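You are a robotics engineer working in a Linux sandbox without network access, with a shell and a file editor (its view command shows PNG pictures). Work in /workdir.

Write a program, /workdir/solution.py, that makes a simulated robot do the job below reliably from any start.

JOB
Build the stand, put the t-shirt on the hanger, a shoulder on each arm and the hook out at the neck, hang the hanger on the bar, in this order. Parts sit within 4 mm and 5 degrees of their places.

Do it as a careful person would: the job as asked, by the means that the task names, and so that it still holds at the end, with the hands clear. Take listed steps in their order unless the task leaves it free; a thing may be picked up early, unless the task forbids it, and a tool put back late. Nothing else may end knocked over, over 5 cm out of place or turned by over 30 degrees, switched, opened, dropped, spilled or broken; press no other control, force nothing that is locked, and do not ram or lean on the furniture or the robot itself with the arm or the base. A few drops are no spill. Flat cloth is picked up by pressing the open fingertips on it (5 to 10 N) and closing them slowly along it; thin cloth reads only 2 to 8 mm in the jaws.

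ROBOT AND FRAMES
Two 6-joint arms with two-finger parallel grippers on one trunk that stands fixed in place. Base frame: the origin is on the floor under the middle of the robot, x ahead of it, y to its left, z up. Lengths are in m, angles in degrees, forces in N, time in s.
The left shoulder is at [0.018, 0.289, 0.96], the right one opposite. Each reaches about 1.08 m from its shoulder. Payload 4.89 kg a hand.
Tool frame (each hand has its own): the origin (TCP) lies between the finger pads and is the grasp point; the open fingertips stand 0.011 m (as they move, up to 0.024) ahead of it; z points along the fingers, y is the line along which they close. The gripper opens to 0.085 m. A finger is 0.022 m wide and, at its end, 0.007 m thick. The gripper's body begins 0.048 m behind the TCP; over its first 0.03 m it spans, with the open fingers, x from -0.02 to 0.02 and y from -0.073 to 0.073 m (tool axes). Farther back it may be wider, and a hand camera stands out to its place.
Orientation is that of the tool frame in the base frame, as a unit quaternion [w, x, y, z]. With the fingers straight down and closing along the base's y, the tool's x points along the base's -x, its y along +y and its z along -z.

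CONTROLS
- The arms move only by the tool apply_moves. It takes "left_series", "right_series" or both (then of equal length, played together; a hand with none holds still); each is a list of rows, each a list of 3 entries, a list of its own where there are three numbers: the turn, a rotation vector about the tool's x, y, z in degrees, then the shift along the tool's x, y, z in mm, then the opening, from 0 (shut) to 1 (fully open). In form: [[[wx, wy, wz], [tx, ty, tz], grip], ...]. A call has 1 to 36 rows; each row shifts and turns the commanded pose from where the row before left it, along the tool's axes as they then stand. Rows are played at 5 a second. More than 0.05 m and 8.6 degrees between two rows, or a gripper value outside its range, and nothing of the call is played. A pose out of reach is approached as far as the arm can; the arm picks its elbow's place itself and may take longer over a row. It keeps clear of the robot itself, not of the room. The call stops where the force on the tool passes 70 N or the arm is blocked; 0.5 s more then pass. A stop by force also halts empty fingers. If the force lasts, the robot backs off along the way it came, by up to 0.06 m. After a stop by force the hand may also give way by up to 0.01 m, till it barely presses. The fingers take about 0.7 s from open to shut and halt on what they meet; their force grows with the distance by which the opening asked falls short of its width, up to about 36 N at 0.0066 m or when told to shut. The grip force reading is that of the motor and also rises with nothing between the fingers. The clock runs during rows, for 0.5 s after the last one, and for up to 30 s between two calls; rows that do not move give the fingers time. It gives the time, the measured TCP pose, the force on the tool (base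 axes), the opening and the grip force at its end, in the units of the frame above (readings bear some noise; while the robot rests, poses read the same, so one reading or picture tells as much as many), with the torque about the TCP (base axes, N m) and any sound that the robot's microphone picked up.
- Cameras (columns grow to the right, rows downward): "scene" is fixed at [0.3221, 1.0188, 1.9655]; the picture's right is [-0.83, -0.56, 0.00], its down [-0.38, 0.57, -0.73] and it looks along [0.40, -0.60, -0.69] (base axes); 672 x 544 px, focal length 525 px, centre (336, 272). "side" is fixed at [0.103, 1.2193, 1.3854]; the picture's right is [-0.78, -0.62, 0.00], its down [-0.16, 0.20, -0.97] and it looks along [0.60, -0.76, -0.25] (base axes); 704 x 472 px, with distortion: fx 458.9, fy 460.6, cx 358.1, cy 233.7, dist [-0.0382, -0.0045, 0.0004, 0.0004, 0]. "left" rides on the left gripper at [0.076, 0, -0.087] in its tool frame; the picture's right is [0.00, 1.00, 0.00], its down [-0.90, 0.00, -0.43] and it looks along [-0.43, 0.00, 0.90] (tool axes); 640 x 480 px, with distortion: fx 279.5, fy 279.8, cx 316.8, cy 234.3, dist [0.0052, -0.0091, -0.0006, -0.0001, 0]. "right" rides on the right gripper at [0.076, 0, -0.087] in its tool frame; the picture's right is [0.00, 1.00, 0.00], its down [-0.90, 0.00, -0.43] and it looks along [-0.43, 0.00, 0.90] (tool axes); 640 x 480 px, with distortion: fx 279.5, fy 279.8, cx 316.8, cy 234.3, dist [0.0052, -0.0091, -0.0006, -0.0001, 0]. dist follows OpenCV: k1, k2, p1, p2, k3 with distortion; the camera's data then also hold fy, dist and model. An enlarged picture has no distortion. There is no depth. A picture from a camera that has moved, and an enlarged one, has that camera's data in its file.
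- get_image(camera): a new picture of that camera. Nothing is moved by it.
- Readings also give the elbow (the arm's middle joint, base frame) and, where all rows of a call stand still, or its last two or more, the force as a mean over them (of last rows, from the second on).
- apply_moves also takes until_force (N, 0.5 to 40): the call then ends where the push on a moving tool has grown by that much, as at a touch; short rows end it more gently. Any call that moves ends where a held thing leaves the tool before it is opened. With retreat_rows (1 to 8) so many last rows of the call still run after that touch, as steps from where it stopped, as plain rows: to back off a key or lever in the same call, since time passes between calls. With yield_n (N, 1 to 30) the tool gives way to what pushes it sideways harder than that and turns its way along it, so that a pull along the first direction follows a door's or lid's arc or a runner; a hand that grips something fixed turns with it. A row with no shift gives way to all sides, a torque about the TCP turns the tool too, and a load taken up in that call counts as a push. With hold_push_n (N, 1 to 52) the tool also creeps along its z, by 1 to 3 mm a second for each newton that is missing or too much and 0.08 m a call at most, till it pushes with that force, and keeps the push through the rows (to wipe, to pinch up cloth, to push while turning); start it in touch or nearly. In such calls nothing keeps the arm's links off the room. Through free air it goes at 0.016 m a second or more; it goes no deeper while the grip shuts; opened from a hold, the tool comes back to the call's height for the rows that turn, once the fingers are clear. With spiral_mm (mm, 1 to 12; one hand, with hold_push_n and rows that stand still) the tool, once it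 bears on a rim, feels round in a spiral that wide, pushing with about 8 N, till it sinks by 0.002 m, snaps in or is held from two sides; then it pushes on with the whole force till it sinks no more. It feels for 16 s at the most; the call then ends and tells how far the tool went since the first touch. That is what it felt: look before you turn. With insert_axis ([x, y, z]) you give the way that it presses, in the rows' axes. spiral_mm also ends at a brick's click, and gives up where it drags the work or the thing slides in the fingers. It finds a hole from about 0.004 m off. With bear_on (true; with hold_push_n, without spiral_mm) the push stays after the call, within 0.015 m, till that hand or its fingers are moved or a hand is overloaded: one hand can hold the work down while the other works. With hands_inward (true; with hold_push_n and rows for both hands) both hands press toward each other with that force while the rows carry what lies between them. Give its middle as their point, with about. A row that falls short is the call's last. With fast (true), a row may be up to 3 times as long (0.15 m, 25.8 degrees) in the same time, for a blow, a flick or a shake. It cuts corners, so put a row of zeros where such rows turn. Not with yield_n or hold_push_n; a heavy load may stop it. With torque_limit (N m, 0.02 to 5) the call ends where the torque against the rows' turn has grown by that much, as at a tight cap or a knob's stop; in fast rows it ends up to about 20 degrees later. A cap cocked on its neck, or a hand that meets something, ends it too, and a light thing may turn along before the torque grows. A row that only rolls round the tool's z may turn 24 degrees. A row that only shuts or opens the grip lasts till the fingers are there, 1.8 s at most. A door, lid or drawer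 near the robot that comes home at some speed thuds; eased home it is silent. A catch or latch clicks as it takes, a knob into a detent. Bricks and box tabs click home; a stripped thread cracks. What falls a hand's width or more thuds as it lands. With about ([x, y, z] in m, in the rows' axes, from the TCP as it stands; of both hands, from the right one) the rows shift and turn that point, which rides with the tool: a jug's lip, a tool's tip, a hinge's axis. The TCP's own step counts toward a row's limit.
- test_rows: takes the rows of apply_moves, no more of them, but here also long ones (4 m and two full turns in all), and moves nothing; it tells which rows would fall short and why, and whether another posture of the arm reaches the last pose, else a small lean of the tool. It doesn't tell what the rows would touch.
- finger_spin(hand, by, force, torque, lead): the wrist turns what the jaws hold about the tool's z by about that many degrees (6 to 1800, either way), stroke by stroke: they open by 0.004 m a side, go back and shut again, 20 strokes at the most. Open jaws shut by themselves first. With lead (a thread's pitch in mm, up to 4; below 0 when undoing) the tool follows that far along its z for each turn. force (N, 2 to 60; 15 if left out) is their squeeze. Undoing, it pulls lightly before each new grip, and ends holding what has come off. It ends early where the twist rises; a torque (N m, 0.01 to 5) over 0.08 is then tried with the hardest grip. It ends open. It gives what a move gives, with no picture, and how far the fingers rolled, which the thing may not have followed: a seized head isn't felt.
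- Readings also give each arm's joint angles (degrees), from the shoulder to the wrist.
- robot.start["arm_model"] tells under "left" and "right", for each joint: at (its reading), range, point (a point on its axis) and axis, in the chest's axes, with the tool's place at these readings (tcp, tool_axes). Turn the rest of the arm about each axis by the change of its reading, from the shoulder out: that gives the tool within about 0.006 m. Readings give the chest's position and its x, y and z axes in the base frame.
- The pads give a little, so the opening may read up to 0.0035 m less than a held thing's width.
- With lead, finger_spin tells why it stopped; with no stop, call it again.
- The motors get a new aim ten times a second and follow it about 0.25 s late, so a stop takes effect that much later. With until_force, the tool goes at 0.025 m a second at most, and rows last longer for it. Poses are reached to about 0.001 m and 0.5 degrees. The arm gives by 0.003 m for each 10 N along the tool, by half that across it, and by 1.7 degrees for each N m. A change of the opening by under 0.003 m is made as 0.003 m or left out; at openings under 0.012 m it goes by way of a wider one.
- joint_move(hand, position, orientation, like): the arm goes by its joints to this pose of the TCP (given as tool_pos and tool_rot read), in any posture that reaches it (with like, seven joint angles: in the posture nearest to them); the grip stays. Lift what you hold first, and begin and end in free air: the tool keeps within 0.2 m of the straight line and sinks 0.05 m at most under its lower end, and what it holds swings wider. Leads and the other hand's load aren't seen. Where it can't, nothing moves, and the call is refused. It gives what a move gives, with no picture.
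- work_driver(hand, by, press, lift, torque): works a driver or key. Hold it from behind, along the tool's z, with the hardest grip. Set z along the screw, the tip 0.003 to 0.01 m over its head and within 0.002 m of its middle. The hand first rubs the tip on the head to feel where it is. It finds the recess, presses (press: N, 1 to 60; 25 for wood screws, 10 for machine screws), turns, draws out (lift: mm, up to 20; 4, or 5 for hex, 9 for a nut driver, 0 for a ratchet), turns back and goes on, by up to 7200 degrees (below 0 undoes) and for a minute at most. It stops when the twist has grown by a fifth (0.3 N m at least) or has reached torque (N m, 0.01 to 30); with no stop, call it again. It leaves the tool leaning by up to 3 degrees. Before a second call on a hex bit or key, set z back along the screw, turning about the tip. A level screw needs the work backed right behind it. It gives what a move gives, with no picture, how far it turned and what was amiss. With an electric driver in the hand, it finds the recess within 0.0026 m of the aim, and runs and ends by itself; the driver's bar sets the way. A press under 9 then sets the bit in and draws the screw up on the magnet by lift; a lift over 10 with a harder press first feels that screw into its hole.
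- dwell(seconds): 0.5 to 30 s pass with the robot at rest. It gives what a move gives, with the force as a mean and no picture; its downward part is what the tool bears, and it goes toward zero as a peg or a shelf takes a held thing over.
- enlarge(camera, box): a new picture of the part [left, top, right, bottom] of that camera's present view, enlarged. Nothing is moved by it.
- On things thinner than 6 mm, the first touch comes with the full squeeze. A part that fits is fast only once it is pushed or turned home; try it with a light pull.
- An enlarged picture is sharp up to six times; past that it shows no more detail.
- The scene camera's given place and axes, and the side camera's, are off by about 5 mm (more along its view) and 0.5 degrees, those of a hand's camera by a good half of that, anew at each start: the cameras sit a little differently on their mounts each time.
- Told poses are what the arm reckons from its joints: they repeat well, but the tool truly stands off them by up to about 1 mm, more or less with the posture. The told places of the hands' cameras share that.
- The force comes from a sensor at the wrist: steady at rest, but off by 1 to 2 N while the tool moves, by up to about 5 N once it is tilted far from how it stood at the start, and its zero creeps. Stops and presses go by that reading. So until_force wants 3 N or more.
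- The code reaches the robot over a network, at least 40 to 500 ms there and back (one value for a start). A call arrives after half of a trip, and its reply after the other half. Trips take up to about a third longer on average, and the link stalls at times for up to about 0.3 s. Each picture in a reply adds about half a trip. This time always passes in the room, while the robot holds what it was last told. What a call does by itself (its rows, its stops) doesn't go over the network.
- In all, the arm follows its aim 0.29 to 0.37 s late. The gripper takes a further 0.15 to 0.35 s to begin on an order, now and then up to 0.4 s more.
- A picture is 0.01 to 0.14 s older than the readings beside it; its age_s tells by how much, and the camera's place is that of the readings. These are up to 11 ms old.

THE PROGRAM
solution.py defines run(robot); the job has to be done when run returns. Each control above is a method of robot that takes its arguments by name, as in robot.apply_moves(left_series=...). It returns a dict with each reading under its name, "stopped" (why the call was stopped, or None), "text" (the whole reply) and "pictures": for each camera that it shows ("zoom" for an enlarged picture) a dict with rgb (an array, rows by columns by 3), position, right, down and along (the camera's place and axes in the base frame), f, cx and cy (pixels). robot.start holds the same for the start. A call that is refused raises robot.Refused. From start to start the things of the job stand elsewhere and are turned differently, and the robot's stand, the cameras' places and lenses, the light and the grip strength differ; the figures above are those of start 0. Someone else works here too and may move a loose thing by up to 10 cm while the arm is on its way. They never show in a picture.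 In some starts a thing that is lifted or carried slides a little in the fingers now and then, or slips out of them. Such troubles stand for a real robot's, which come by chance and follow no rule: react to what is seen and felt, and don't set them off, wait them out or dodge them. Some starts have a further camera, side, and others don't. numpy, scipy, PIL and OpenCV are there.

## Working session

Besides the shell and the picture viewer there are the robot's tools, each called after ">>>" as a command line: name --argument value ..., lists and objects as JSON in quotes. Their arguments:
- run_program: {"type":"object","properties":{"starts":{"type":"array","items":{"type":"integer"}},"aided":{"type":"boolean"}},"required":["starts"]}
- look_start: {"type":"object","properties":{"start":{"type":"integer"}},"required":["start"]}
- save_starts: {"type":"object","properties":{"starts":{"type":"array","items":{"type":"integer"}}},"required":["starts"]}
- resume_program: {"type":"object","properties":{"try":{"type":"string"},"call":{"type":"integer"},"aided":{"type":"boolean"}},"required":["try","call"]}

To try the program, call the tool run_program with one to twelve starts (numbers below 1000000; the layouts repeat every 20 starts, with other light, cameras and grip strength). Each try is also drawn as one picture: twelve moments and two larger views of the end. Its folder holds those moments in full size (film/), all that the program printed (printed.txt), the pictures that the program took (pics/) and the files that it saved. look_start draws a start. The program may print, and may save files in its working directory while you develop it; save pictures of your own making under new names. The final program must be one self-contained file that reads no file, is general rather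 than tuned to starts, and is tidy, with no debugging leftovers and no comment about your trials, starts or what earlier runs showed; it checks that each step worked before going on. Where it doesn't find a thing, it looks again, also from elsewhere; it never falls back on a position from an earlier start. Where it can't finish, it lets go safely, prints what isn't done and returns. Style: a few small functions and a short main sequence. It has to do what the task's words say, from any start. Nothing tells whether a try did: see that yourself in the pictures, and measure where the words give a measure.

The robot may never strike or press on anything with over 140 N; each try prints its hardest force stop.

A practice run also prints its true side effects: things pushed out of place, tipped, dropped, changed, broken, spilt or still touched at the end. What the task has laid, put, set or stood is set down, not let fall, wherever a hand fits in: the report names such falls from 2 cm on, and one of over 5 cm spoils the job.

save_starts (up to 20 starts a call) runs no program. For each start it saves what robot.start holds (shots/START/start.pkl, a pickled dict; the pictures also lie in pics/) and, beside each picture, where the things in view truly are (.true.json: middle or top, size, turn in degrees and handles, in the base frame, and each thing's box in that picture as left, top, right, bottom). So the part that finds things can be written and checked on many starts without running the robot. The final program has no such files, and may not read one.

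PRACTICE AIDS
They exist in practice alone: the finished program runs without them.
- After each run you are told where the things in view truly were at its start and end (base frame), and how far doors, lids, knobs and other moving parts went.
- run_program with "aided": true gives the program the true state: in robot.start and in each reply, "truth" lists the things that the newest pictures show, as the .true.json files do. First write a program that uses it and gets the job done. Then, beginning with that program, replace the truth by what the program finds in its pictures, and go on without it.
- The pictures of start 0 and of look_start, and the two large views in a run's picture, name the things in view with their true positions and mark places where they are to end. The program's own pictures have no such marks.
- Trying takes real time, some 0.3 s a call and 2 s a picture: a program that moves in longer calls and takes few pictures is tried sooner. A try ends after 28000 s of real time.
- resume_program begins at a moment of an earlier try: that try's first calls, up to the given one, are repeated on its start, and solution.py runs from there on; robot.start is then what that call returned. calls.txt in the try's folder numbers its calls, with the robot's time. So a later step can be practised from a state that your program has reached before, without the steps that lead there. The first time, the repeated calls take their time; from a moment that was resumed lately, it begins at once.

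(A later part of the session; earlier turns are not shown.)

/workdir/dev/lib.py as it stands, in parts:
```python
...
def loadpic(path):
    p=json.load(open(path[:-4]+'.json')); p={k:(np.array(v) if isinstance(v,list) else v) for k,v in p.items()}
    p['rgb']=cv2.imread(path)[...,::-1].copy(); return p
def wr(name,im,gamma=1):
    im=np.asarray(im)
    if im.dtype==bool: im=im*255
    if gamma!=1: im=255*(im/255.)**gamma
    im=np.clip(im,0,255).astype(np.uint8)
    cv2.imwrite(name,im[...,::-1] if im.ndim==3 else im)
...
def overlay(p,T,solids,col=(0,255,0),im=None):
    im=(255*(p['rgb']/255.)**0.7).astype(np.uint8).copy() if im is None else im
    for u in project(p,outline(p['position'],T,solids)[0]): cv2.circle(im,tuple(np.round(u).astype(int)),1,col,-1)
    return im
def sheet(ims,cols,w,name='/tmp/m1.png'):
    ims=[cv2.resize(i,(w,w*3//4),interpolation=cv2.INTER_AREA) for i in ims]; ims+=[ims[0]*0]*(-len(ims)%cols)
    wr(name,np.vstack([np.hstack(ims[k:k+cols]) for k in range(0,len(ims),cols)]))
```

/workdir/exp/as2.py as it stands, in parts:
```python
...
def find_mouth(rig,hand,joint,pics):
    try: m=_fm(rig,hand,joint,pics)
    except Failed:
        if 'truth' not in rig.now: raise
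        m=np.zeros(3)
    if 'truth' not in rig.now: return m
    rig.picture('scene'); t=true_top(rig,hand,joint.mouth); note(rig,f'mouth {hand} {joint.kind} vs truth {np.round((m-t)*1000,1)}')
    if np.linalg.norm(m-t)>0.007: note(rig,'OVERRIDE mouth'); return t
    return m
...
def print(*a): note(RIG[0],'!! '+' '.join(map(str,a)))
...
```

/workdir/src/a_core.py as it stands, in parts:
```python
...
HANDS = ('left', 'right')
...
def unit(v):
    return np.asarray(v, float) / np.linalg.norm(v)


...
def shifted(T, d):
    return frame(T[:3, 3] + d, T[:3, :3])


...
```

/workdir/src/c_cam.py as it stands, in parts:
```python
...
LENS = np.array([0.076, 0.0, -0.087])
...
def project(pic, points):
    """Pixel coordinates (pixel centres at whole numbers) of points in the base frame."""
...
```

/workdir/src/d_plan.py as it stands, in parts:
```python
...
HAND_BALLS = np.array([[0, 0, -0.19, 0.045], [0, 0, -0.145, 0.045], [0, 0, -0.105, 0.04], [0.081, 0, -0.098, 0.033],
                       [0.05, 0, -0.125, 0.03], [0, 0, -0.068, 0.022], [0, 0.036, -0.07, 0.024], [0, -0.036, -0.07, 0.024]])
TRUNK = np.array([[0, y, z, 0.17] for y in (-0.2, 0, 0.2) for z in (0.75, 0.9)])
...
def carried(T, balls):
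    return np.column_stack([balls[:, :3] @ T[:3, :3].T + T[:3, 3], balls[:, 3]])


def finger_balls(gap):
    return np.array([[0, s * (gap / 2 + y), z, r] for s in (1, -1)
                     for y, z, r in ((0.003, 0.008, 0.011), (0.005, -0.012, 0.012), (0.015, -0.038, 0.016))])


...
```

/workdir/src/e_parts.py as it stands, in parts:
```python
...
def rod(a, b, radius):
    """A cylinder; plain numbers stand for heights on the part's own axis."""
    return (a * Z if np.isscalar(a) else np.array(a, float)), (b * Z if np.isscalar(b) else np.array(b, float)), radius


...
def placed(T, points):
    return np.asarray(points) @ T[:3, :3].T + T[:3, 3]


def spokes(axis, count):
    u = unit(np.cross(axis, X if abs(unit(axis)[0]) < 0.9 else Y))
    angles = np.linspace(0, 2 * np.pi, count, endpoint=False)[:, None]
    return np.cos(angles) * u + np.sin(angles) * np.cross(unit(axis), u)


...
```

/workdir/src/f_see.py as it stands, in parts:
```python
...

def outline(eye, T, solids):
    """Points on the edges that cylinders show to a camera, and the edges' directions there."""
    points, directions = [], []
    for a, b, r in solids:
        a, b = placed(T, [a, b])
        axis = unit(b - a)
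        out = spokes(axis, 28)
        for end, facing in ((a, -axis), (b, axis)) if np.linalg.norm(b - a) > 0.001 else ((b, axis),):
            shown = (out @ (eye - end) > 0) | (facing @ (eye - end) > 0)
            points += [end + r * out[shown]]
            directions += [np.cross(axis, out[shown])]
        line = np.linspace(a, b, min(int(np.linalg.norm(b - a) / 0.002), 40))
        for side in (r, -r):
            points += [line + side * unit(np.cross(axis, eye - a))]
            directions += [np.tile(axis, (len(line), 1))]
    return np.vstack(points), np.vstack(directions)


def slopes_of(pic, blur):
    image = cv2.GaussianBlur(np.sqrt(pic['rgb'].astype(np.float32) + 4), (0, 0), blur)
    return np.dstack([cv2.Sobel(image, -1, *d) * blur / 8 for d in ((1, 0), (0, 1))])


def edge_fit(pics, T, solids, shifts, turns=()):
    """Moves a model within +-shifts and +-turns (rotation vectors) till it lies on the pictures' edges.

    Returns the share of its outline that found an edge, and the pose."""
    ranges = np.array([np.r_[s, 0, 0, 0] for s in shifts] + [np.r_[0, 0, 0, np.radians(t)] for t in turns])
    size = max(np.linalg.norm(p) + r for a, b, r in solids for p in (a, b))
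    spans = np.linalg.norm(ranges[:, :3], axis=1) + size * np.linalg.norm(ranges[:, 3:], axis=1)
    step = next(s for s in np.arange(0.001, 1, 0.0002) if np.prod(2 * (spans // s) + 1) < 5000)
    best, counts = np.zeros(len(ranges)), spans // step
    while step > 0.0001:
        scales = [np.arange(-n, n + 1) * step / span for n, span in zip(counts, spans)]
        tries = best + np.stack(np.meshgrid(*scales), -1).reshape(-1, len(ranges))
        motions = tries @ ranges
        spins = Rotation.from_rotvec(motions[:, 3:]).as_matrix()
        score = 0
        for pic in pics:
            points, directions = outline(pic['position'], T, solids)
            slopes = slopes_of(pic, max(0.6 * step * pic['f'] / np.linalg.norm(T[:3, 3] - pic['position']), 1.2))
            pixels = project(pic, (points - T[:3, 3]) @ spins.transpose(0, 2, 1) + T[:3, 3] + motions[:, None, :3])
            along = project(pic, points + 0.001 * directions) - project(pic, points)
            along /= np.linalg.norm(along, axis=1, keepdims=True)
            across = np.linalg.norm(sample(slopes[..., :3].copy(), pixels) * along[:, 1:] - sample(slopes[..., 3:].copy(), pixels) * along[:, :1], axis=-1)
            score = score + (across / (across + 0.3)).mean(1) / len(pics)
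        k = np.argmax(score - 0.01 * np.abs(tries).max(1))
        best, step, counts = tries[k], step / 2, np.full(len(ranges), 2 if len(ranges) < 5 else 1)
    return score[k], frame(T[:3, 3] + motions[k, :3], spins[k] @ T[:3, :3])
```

View /tmp/m1.png

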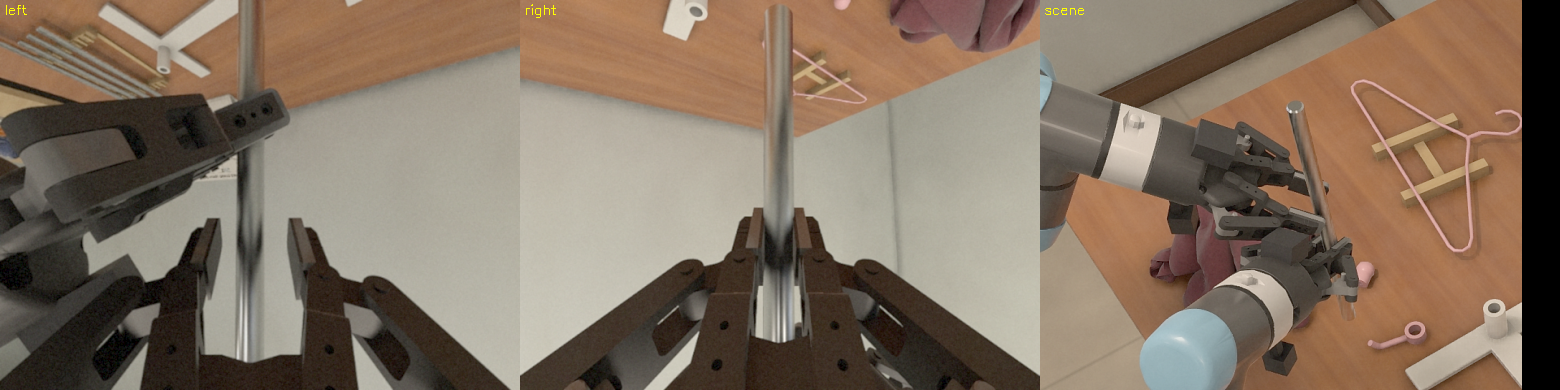

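```bash
cd /workdir && cat > /tmp/a.py <<'E'
exec(open('/workdir/dev/lib.py').read())
p=loadpic('runs/020_start21/scene.png'); im=cv2.resize((255*(p['rgb']/255.)**0.6).astype(np.uint8),None,fx=2,fy=2)
for T,g in zip(p['tools'],(0.038,0.016)):
    for b in carried(T,np.vstack([HAND_BALLS,finger_balls(g)])):
        u=project(p,b[:3])*2; r=2*b[3]*p['f']/np.linalg.norm(b[:3]-p['position']); cv2.circle(im,tuple(u.astype(int)),int(r),(0,255,0),1)
    for x in (-0.03,-0.05,-0.07):
        for z in (-0.06,-0.08,-0.1,-0.12):
            u=project(p,placed(T,[x,0,z]))*2; cv2.circle(im,tuple(u.astype(int)),3,(255,255,0),-1)
wr('/tmp/m1.png',im[150:1000,100:1000])
A,B=p['tools']
a=carried(A,np.vstack([HAND_BALLS,finger_balls(.038)])); b=carried(B,np.vstack([HAND_BALLS,finger_balls(.016)]))
D=cdist(a[:,:3],b[:,:3])-a[:,3:]-b[:,3]; print(D.min(), np.unravel_index(D.argmin(),D.shape))
print('left camera in right frame', placed(np.linalg.inv(B)@A,LENS), 'knuckles',placed(np.linalg.inv(B)@A,[[0,.055,-.06],[0,-.055,-.06]]))
E
python3 /tmp/a.py
```

```text
0.015210245410673312 (np.int64(13), np.int64(6))
left camera in right frame [-0.0203  0.1242 -0.0518] knuckles [[-0.1024  0.0855 -0.0158]
 [-0.0509  0.0489 -0.1059]]
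```

View /tmp/m1.png

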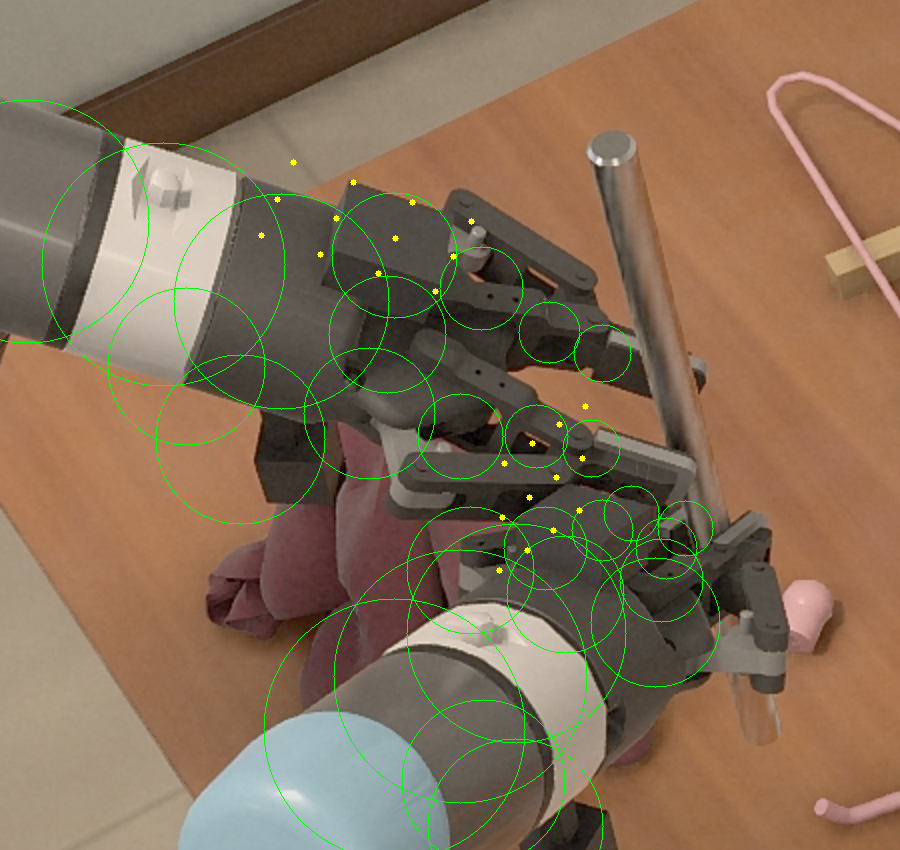

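```bash
cd /workdir && python3 - <<'E'
import re
s=open('src/d_plan.py').read()
s=s.replace("[0, 0.036, -0.07, 0.024], [0, -0.036, -0.07, 0.024]])","[0, 0.036, -0.07, 0.024], [0, -0.036, -0.07, 0.024],\n                       [0, 0.058, -0.068, 0.016], [0, -0.058, -0.068, 0.016], [-0.034, 0, -0.098, 0.027]])")
open('src/d_plan.py','w').write(s)
E
grep -h -B2 "grip " runs/019_start*/log.txt | grep -v '^--' | cut -d']' -f2- | cut -c1-110 | paste - - - | sed 's/yaw [-0-9.]* //g' | cut -c1-190
```

```text
 fit11 n1 0.48 d [ 0.2 -0.1 -3.7] 1.4deg	 fit12 n1 0.56 d [1.7 1.2 0.4] 1.7deg	 grip tube before [0, 0, -1] tilt 0 after [1, -1, -4] tilt 0
 fit14 n2 0.37 d [-1.1 -0.3  1. ] 0.2deg	 fit15 n2 0.48 d [ 0.4 -1.6 -0.6] 0.3deg	 grip tube before [0, 0, 0] tilt 180 after [0, -1, 1] tilt 180
 fit11 n1 0.51 d [-0.9  0.3 -7.4] 0.1deg	 fit12 n1 0.52 d [0.1 0.3 0.6] 0.5deg	 grip tube before [1, -1, 1] tilt 180 after [0, 1, -6] tilt 180
 fit14 n2 0.50 d [ 2.7  0.5 -3.5] 0.3deg	 fit15 n2 0.52 d [ 0.  -0.4 -0.3] 0.3deg	 grip tube before [0, 0, 0] tilt 179 after [2, 1, -4] tilt 179
 fit17 n2 0.40 d [ -3.6   1.2 -22. ] 0.4deg	 fit18 n2 0.42 d [-0.4 -0.1 -1.6] 0.4deg	 grip joiner before [4, 0, 0] tilt 0 after [0, 1, -24] tilt 0
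 fit11 n1 0.54 d [-0.6  0.2 -4.5] 0.0deg	 fit12 n1 0.54 d [0.  0.1 0. ] 0.0deg	 grip tube before [1, -1, -1] tilt 180 after [1, 0, -6] tilt 180
 fit14 n1 0.57 d [0.5 0.6 1.4] 0.1deg	 fit15 n1 0.59 d [ 0.  -0.4 -0.4] 1.0deg	 grip tube before [0, -1, -1] tilt 150 after [-1, 2, 0] tilt 150
 fit11 n1 0.55 d [ -0.3   0.  -12.1] 0.1deg	 fit12 n1 0.55 d [0. 0. 0.] 0.0deg	 grip tube before [0, -1, 1] tilt 179 after [0, -1, -11] tilt 179
 fit14 n2 0.41 d [-4.1 -4.9 -4.8] 3.7deg	 fit15 n2 0.53 d [ 0.3 -0.4 -0.1] 0.6deg	 grip tube before [-3, -5, 4] tilt 4 after [1, -1, -2] tilt 4
 fit17 n2 0.44 d [ 1.5 -0.5 -0.5] 0.4deg	 fit18 n2 0.45 d [-0.3 -0.2 -0.1] 0.9deg	 grip joiner before [0, 1, 1] tilt 1 after [1, 0, 0] tilt 1
 fit20 n2 0.43 d [-4.2 -0.9 -2.8] 0.3deg	 fit21 n2 0.48 d [-0.2  0.5  0.1] 0.3deg	 grip joiner before [4, 0, 1] tilt 1 after [0, 0, -2] tilt 1
 fit23 n1 0.28 d [ 0.2 -0.1  0.3] 0.7deg	 fit24 n1 0.27 d [ 1.2  2.6 -0.8] 2.0deg	 grip tube before [1, 0, -1] tilt 180 after [1, 0, -1] tilt 180
 fit26 n1 0.53 d [-1.  -0.2 -1.4] 0.5deg	 fit27 n1 0.53 d [0. 0. 0.] 0.0deg	 grip tube before [1, -1, 0] tilt 180 after [1, -1, -1] tilt 180
 fit29 n2 0.34 d [16.2  7.8 -0.1] 7.3deg	 fit30 n2 0.33 d [ 0.6  0.2 -0.3] 0.6deg	 grip hook before [2, -1, -1] tilt 2 after [22, 7, -2] tilt 2
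 fit32 n2 0.35 d [ 0.8 -3.  -0. ] 0.2deg	 fit33 n2 0.38 d [ 0.3 -0.1 -0.7] 0.0deg	 grip hook before [0, 2, 1] tilt 2 after [1, -1, 1] tilt 2
 fit35 n2 0.43 d [ 0.1 -0.   1.6] 0.8deg	 fit36 n2 0.45 d [0.4 1.6 0.5] 1.2deg	 grip head before [1, 0, -2] tilt 1 after [1, 1, 0] tilt 1
 fit38 n2 0.46 d [ 0.2  0.  -1.8] 0.5deg	 fit39 n2 0.48 d [ 0.1 -0.7 -0.3] 0.6deg	 grip head before [0, 1, 0] tilt 0 after [0, 1, -2] tilt 0
 fit45 n2 0.38 d [ 1.7 -0.5 -0. ] 0.8deg	 fit46 n2 0.41 d [-0.6  1.4 -0.5] 4.8deg	 grip knob before [0, 0, 0] tilt 4 after [1, 2, 0] tilt 4
 fit48 n2 0.39 d [ 0.1  0.  -1.8] 7.0deg	 fit49 n2 0.40 d [-0.2  0.5  0. ] 1.7deg	 grip knob before [1, 0, 2] tilt 0 after [-1, 0, 0] tilt 0
```

```bash
cd /workdir && cat > dev/fits.py <<'E'
exec(open('/workdir/dev/lib.py').read())
def loadfit(f):
    d=pickle.load(open(f,'rb'))
    for p in d['pics']: p['rgb']=cv2.imdecode(p['png'],1)
    return d
E
cat > /tmp/a.py <<'E'
exec(open('/workdir/dev/fits.py').read())
ims=[]
for s,k in ((46,11),(46,14),(46,17),(99,11),(99,14),(99,23),(99,29),(99,35),(99,45)):
    d=loadfit(f'runs/019_start{s}/fit{k:03d}.pkl'); e=loadfit(f'runs/019_start{s}/fit{k+1:03d}.pkl')
    for p in d['pics']:
        im=overlay(p,d['T'],d['solids'],(0,120,255)); ims.append(overlay(p,e['R'],d['solids'],(0,255,0),im))
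sheet(ims,5,380)
E
python3 /tmp/a.py
```

```text
(no output)
```

View /tmp/m1.png

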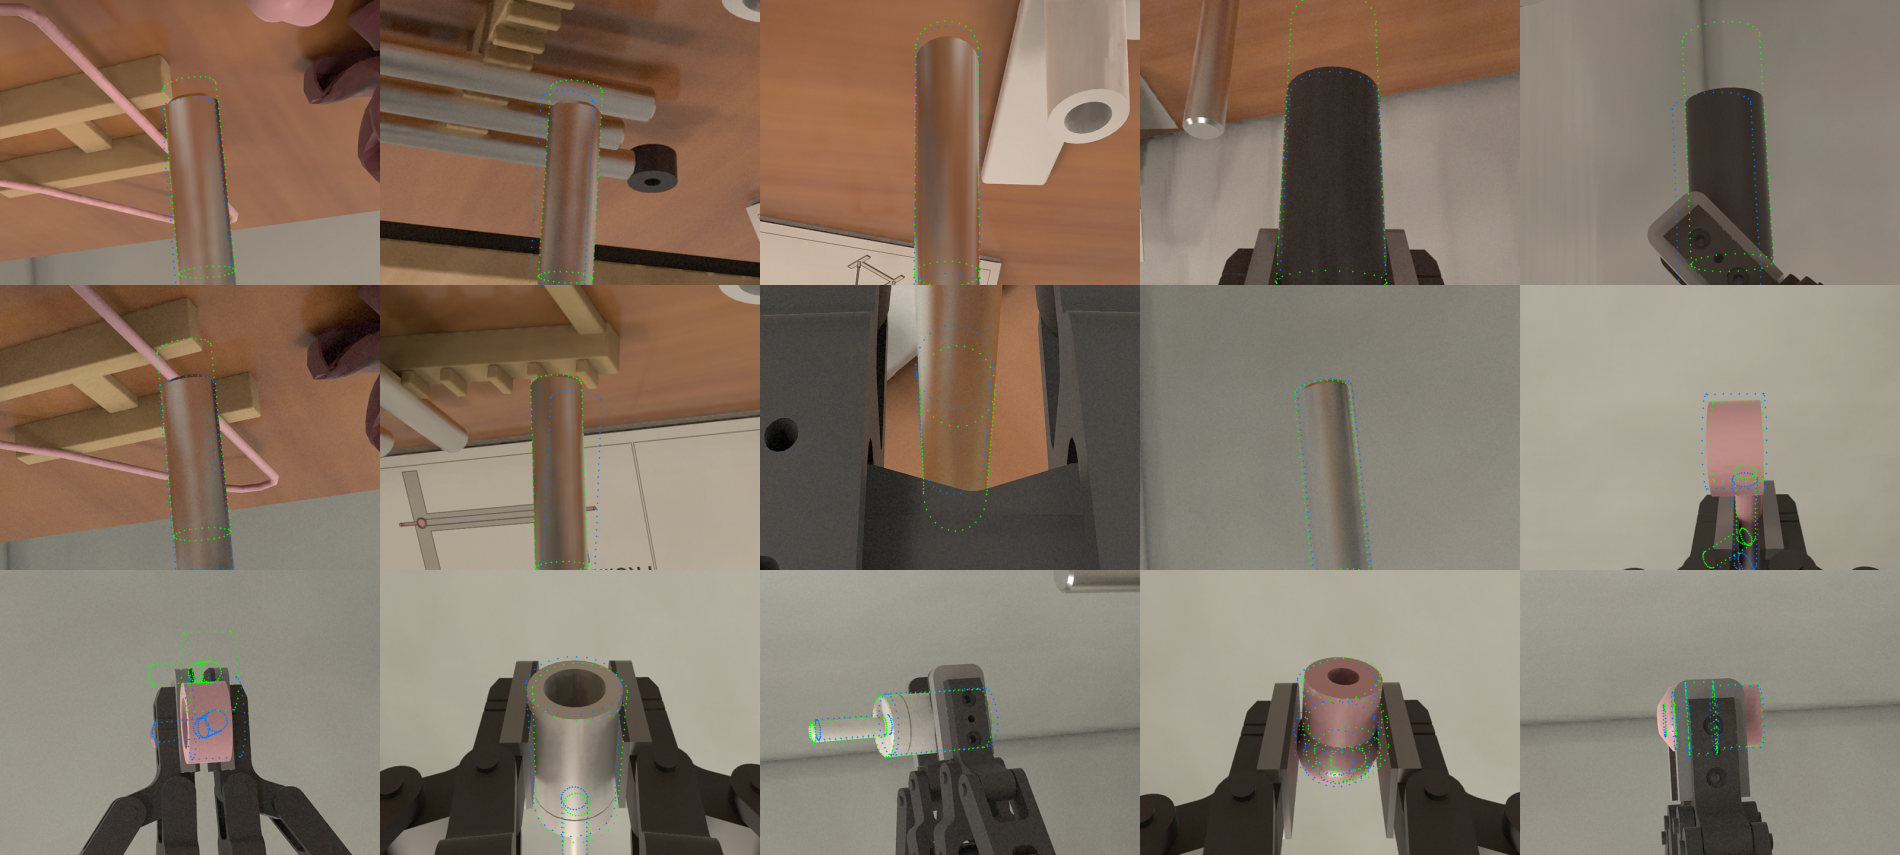

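```bash
cd /workdir && python3 - <<'E'
s=open('src/f_see.py').read()
a=s.index('def outline('); b=s.index('def slopes_of')
s=s[:a]+'''def outline(eye, T, rims):
    """Points on the edges that cylinders' sides and second ends show to a camera, and the edges' directions there."""
    points, directions = [], []
    for a, b, r in rims:
        a, b = placed(T, [a, b])
        axis, length = unit(b - a), np.linalg.norm(b - a)
        out = spokes(axis, 36)
        shown = (out @ (eye - b) > 0) & (length > 0.001) | (axis @ (eye - b) > 0)
        line = np.linspace(a, b, min(int(length / 0.002), 10))
        side = r * unit(np.cross(axis, eye - a))
        points += [b + r * out[shown], line + side, line - side]
        directions += [np.cross(axis, out[shown]), np.tile(axis, (2 * len(line), 1))]
    return np.vstack(points), np.vstack(directions)


'''+s[b:]
s=s.replace("def edge_fit(pics, T, solids, shifts, turns=()):","def edge_fit(pics, T, solids, shifts, turns=(), trust=0.01):")
s=s.replace("k = np.argmax(score - 0.01 * np.abs(tries).max(1))","k = np.argmax(score - trust * (tries ** 2).sum(1))")
open('src/f_see.py','w').write(s)
E
cat > /tmp/a.py <<'E'
exec(open('/workdir/dev/fits.py').read())
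ENDS = {'tube': [rod(0.03, 0, 0.008)], 'joiner': [rod(0.03, 0, 0.0125)], 'head': [rod(0.02, 0, 0.0125), rod(0.0001, 0, 0.0085), rod(0.045, 0.072, 0.004)],
        'knob': [rod(0.012, 0, 0.0104), rod(0.0001, 0, 0.004)], 'hook': [rod(0.016, 0, 0.0135), rod(0, 0.016, 0.0135)]}
MID={'joiner':[0,0,.038],'hook':[.025,0,.0115],'head':[0,0,.036],'knob':[0,0,.016],'tube':[0,0,.1675]}
ims=[]; rng=np.random.default_rng(0)
for s,ks in ((46,(11,14,17)),(73,(11,14)),(131,(11,14)),(99,(11,14,17,20,23,26,29,32,35,38,45,48))):
  for k in ks:
    d=loadfit(f'runs/019_start{s}/fit{k:03d}.pkl'); h=[h for h in HANDS if d['held'][h]][0]; kind=d['held'][h][0]; T=d['tools'][HANDS.index(h)]
    x,y,z=T[:3,:3].T
    def err(P):
        c=placed(P,MID[kind]); t=min([t for t in d['truth'] if t['name']==NAMES[kind]],key=lambda t:np.linalg.norm(c-t['centre'])); return np.round((c-t['centre'])*1000).astype(int)
    out=[]
    for trial in range(3):
        T0=shifted(d['T'],0*Z if trial==0 else rng.choice([-1,1])*0.006*(x if trial==1 else z))
        sc,P=edge_fit(d['pics'],T0,ENDS[kind],[0.014*x,0.003*y,0.014*z],trust=0.03)
        out.append((round(sc,2),np.round((P-d['T'])[:3,3]*1000,1)))
        if trial==0: R=P
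    print(s,k,kind,len(d['pics']),err(d['T']),*[f'{a} {b}' for a,b in out])
    if s==99:
      for p in d['pics']: ims.append(overlay(p,R,ENDS[kind]))
sheet(ims,7,270)
E
python3 /tmp/a.py
```

```text
46 11 tube 1 [ 1 -1  1] 0.74 [-0.9  0.4 -0.5] 0.74 [-0.9  0.4 -0.5] 0.74 [-0.9  0.4 -0.5]
46 14 tube 2 [0 0 0] 0.63 [2.5 0.1 3.6] 0.63 [2.5 0.1 3.6] 0.63 [2.6 0.1 3.7]
46 17 joiner 2 [4 0 0] 0.68 [-4.1  1.  -1.1] 0.68 [-4.1  1.  -1.1] 0.68 [-4.1  1.  -1.1]
73 11 tube 1 [ 1 -1 -1] 0.75 [-0.6  0.   2.1] 0.75 [-0.6  0.   2.1] 0.75 [-0.6  0.   2.1]
73 14 tube 1 [ 0 -1 -1] 0.75 [0.6 0.5 1.3] 0.75 [0.4 1.  1.5] 0.75 [0.4 1.  1.5]
131 11 tube 1 [ 0  0 -1] 0.74 [ 1.4 -1.1  2.1] 0.73 [ 1.3 -1.3  2.3] 0.74 [ 1.4 -1.1  2.1]
131 14 tube 2 [0 0 0] 0.59 [-0.6 -1.7  4. ] 0.59 [-0.6 -1.7  4. ] 0.59 [-0.6 -1.7  4. ]
99 11 tube 1 [ 0 -1  1] 0.72 [-0.6 -0.8  0.9] 0.72 [-0.6 -0.8  0.9] 0.72 [-0.6 -0.8  0.9]
99 14 tube 2 [-3 -5  4] 0.49 [-3.  -4.6 -5.1] 0.48 [ 9.   7.1 12.5] 0.47 [ 8.9  7.  10. ]
99 17 joiner 2 [0 1 1] 0.74 [ 1.4 -0.6 -0.6] 0.74 [ 1.4 -0.6 -0.6] 0.74 [ 1.4 -0.6 -0.6]
99 20 joiner 2 [4 0 1] 0.73 [-4.2 -0.4 -2.6] 0.73 [-4.2 -0.4 -2.6] 0.73 [-4.2 -0.4 -2.6]
99 23 tube 1 [ 1  0 -1] 0.48 [0.9 0.5 0.1] 0.48 [0.9 0.5 0.1] 0.48 [0.9 0.2 0.2]
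99 26 tube 1 [ 1 -1  0] 0.67 [-0.8  0.  -1.3] 0.67 [-0.9  0.3 -0.7] 0.67 [-0.9  0.3 -0.7]
99 29 hook 2 [ 2 -1 -1] 0.52 [-1.2  1.7  1.8] 0.52 [-1.2  1.8  1.8] 0.52 [-1.2  1.7  1.8]
99 32 hook 2 [0 2 1] 0.48 [ 0.9 -2.9 -2.9] 0.48 [ 0.9 -2.9 -2.9] 0.48 [ 0.7 -2.9 -2.9]
99 35 head 2 [ 1  0 -2] 0.46 [-0.3  0.4  1.2] 0.46 [-0.3  0.4  1.2] 0.46 [-0.3  0.4  1.2]
99 38 head 2 [0 1 0] 0.42 [ 0.7 -0.3 -1.8] 0.42 [ 0.7 -0.3 -1.8] 0.42 [ 0.7 -0.2 -1.8]
99 45 knob 2 [0 0 0] 0.54 [ 2.2  1.1 -0. ] 0.54 [ 2.2  1.1 -0. ] 0.54 [ 2.2  1.1 -0. ]
99 48 knob 2 [1 0 2] 0.61 [-0.3  0.7 -1.2] 0.61 [-0.2  0.7 -1.2] 0.61 [-0.3  0.7 -1.2]
```

View /tmp/m1.png

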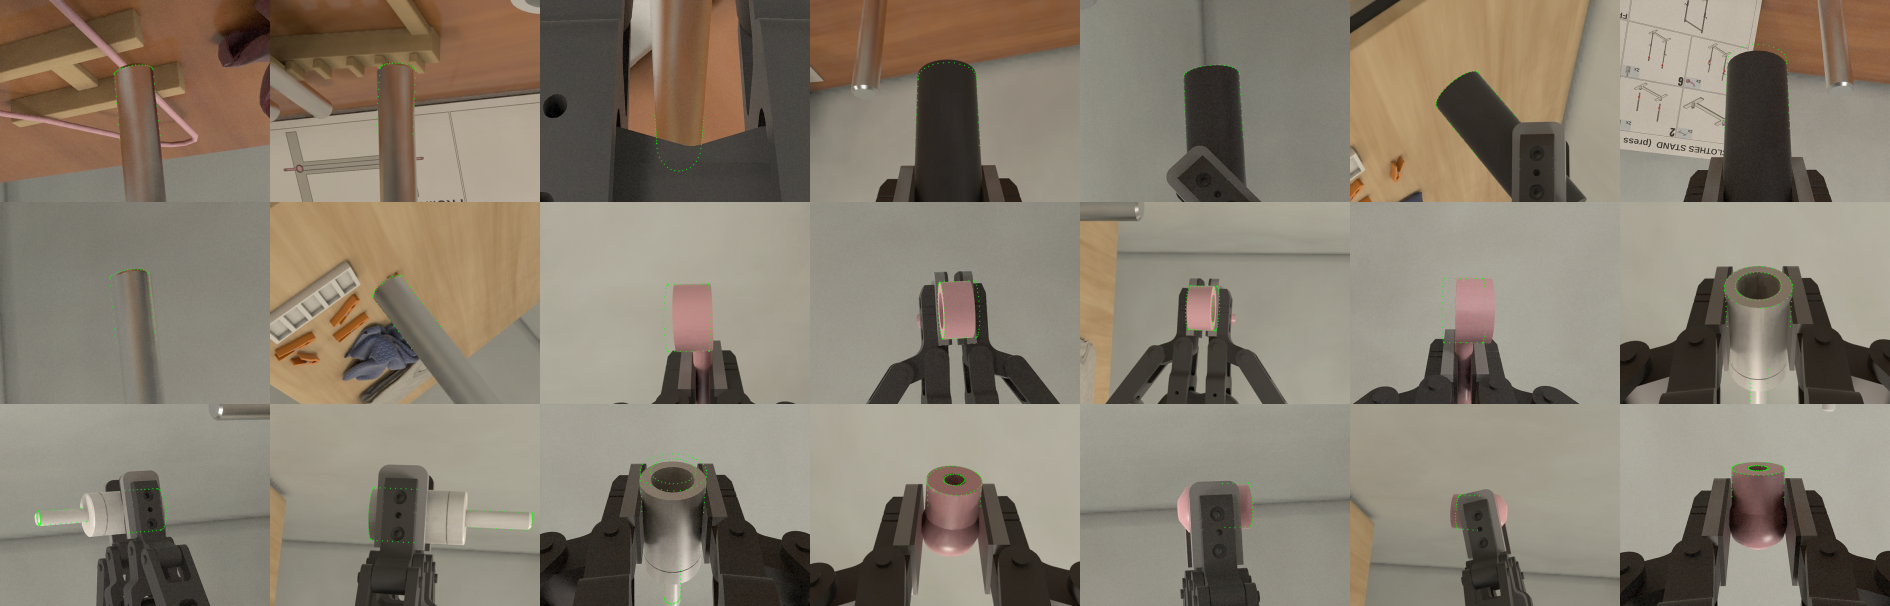

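```bash
cd /workdir && cat > /tmp/a.py <<'E'
exec(open('/workdir/dev/fits.py').read())
ims=[]
for s,ks in ((46,(13,16,19)),(73,(13,16)),(99,(13,16,19,22,25,28,31,34,37,40,41,42,43,44,47,50))):
  for k in ks:
    d=loadfit(f'runs/019_start{s}/fit{k:03d}.pkl'); sol=d['solids']
    if k in (41,42): sol=[rod(0, 0.016, 0.0135),rod(0.016,0, 0.0135), rod([0.035, 0, 0.008], [0.0135, 0, 0.008], 0.008)]
    sc,P=edge_fit(d['pics'],d['T'],sol,d['shifts'],d['turns'])
    print(s,k,len(d['pics']),round(d['score'],2),round(sc,2),np.round((d['R']-d['T'])[:3,3]*1000,1),np.round((P-d['T'])[:3,3]*1000,1))
    if s==99 and k in (16,25,31,41,42,43,44,47,50):
      for p in d['pics']: ims.append(overlay(p,P,sol))
sheet(ims,7,270)
E
python3 /tmp/a.py; grep -h "mouth" runs/019_start{46,73,99}/log.txt | cut -d']' -f2- | tr '\n' ';' | sed 's/ vs truth//g; s/mouth //g'
```

```text
46 13 3 0.38 0.43 [-0.8  0.9  1.7] [-0.3  0.6  1.2]
46 16 3 0.44 0.49 [ 2.2  0.5 -1.5] [ 2.1  0.5 -1.3]
46 19 3 0.5 0.5 [-0.5 -0.2  0.4] [-0.5 -0.3  0.4]
73 13 3 0.38 0.45 [-0.3  0.6 -0.1] [-0.3  0.6 -0.1]
73 16 3 0.55 0.64 [ 0.4 -0.5 -0.6] [ 0.4 -0.5 -0.6]
99 13 3 0.36 0.4 [ 0.9 -0.8 -2.1] [ 0.3 -0.8 -2. ]
99 16 3 0.28 0.3 [-6.8  3.   1.3] [-6.8  3.1  1.5]
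99 19 3 0.45 0.43 [ 0.9  0.  -2.8] [ 0.9  0.  -2.8]
99 22 3 0.56 0.54 [-0.5  0.2 -0.9] [-0.3  0.2 -1. ]
99 25 3 0.46 0.53 [-1.   0.2 -1.2] [-1.   0.2 -1.2]
99 28 3 0.45 0.52 [ 0.7 -0.2  0.4] [ 0.7 -0.2  0.4]
99 31 3 0.45 0.44 [ 1.2  0.9 -3.7] [ 0.7  0.8 -3.5]
99 34 3 0.41 0.38 [ 0.2  0.6 -0.3] [-1.1  0.5 -0.1]
99 37 3 0.44 0.55 [ 0.9  2.  -2. ] [ 0.9  2.  -2. ]
99 40 3 0.41 0.51 [-0.3 -0.7 -0.9] [-0.3 -0.7 -0.8]
99 41 1 0.43 0.46 [ 2.8 12.5  0. ] [ 3.1 12.4  0. ]
99 42 1 0.48 0.57 [ 2.8 13.2  0. ] [ 2.5 13.   0. ]
99 43 2 0.42 0.42 [ 0.8  2.  -0.8] [ 0.7  2.  -0.9]
99 44 2 0.46 0.45 [-1.5 -2.1  0.9] [-1.8 -2.2  0.9]
99 47 3 0.33 0.45 [ 4.4  0.9 -0.2] [ 4.5  0.9 -0.2]
99 50 3 0.36 0.38 [22.3 -0.7  1.7] [22.7 -1.   1.5]
 left tube [-0.8  0.9  1.7]; right tube [ 2.2  0.5 -1.5]; left joiner [-0.5 -0.2  0.4]; left tube [-0.3  0.6 -0.1]; right tube [ 0.4 -0.5 -0.6]; left tube [ 0.9 -0.8 -2.1]; right tube [-934.5  261.1 -782. ]; OVERRIDE mouth; left joiner [ 0.9  0.  -2.8]; right joiner [ 0.5 -2.3 -0.9]; left tube [-1.4 -0.4 -1.2]; right tube [ 1.2 -0.3  0.4]; left hook [ 0.3 -0.5 -3.7]; right hook [ 1.6  0.2 -0.3]; left head [-0.   0.6 -2. ]; right head [ 1.1 -1.1 -0.9]; left bar [-0.6 -0.6 -0.8]; right bar [ 0.1 -0.1  0.9]; left knob [ 0.9 -0.7 -0.2]; right knob [-1.8 -0.8  1.7];
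```

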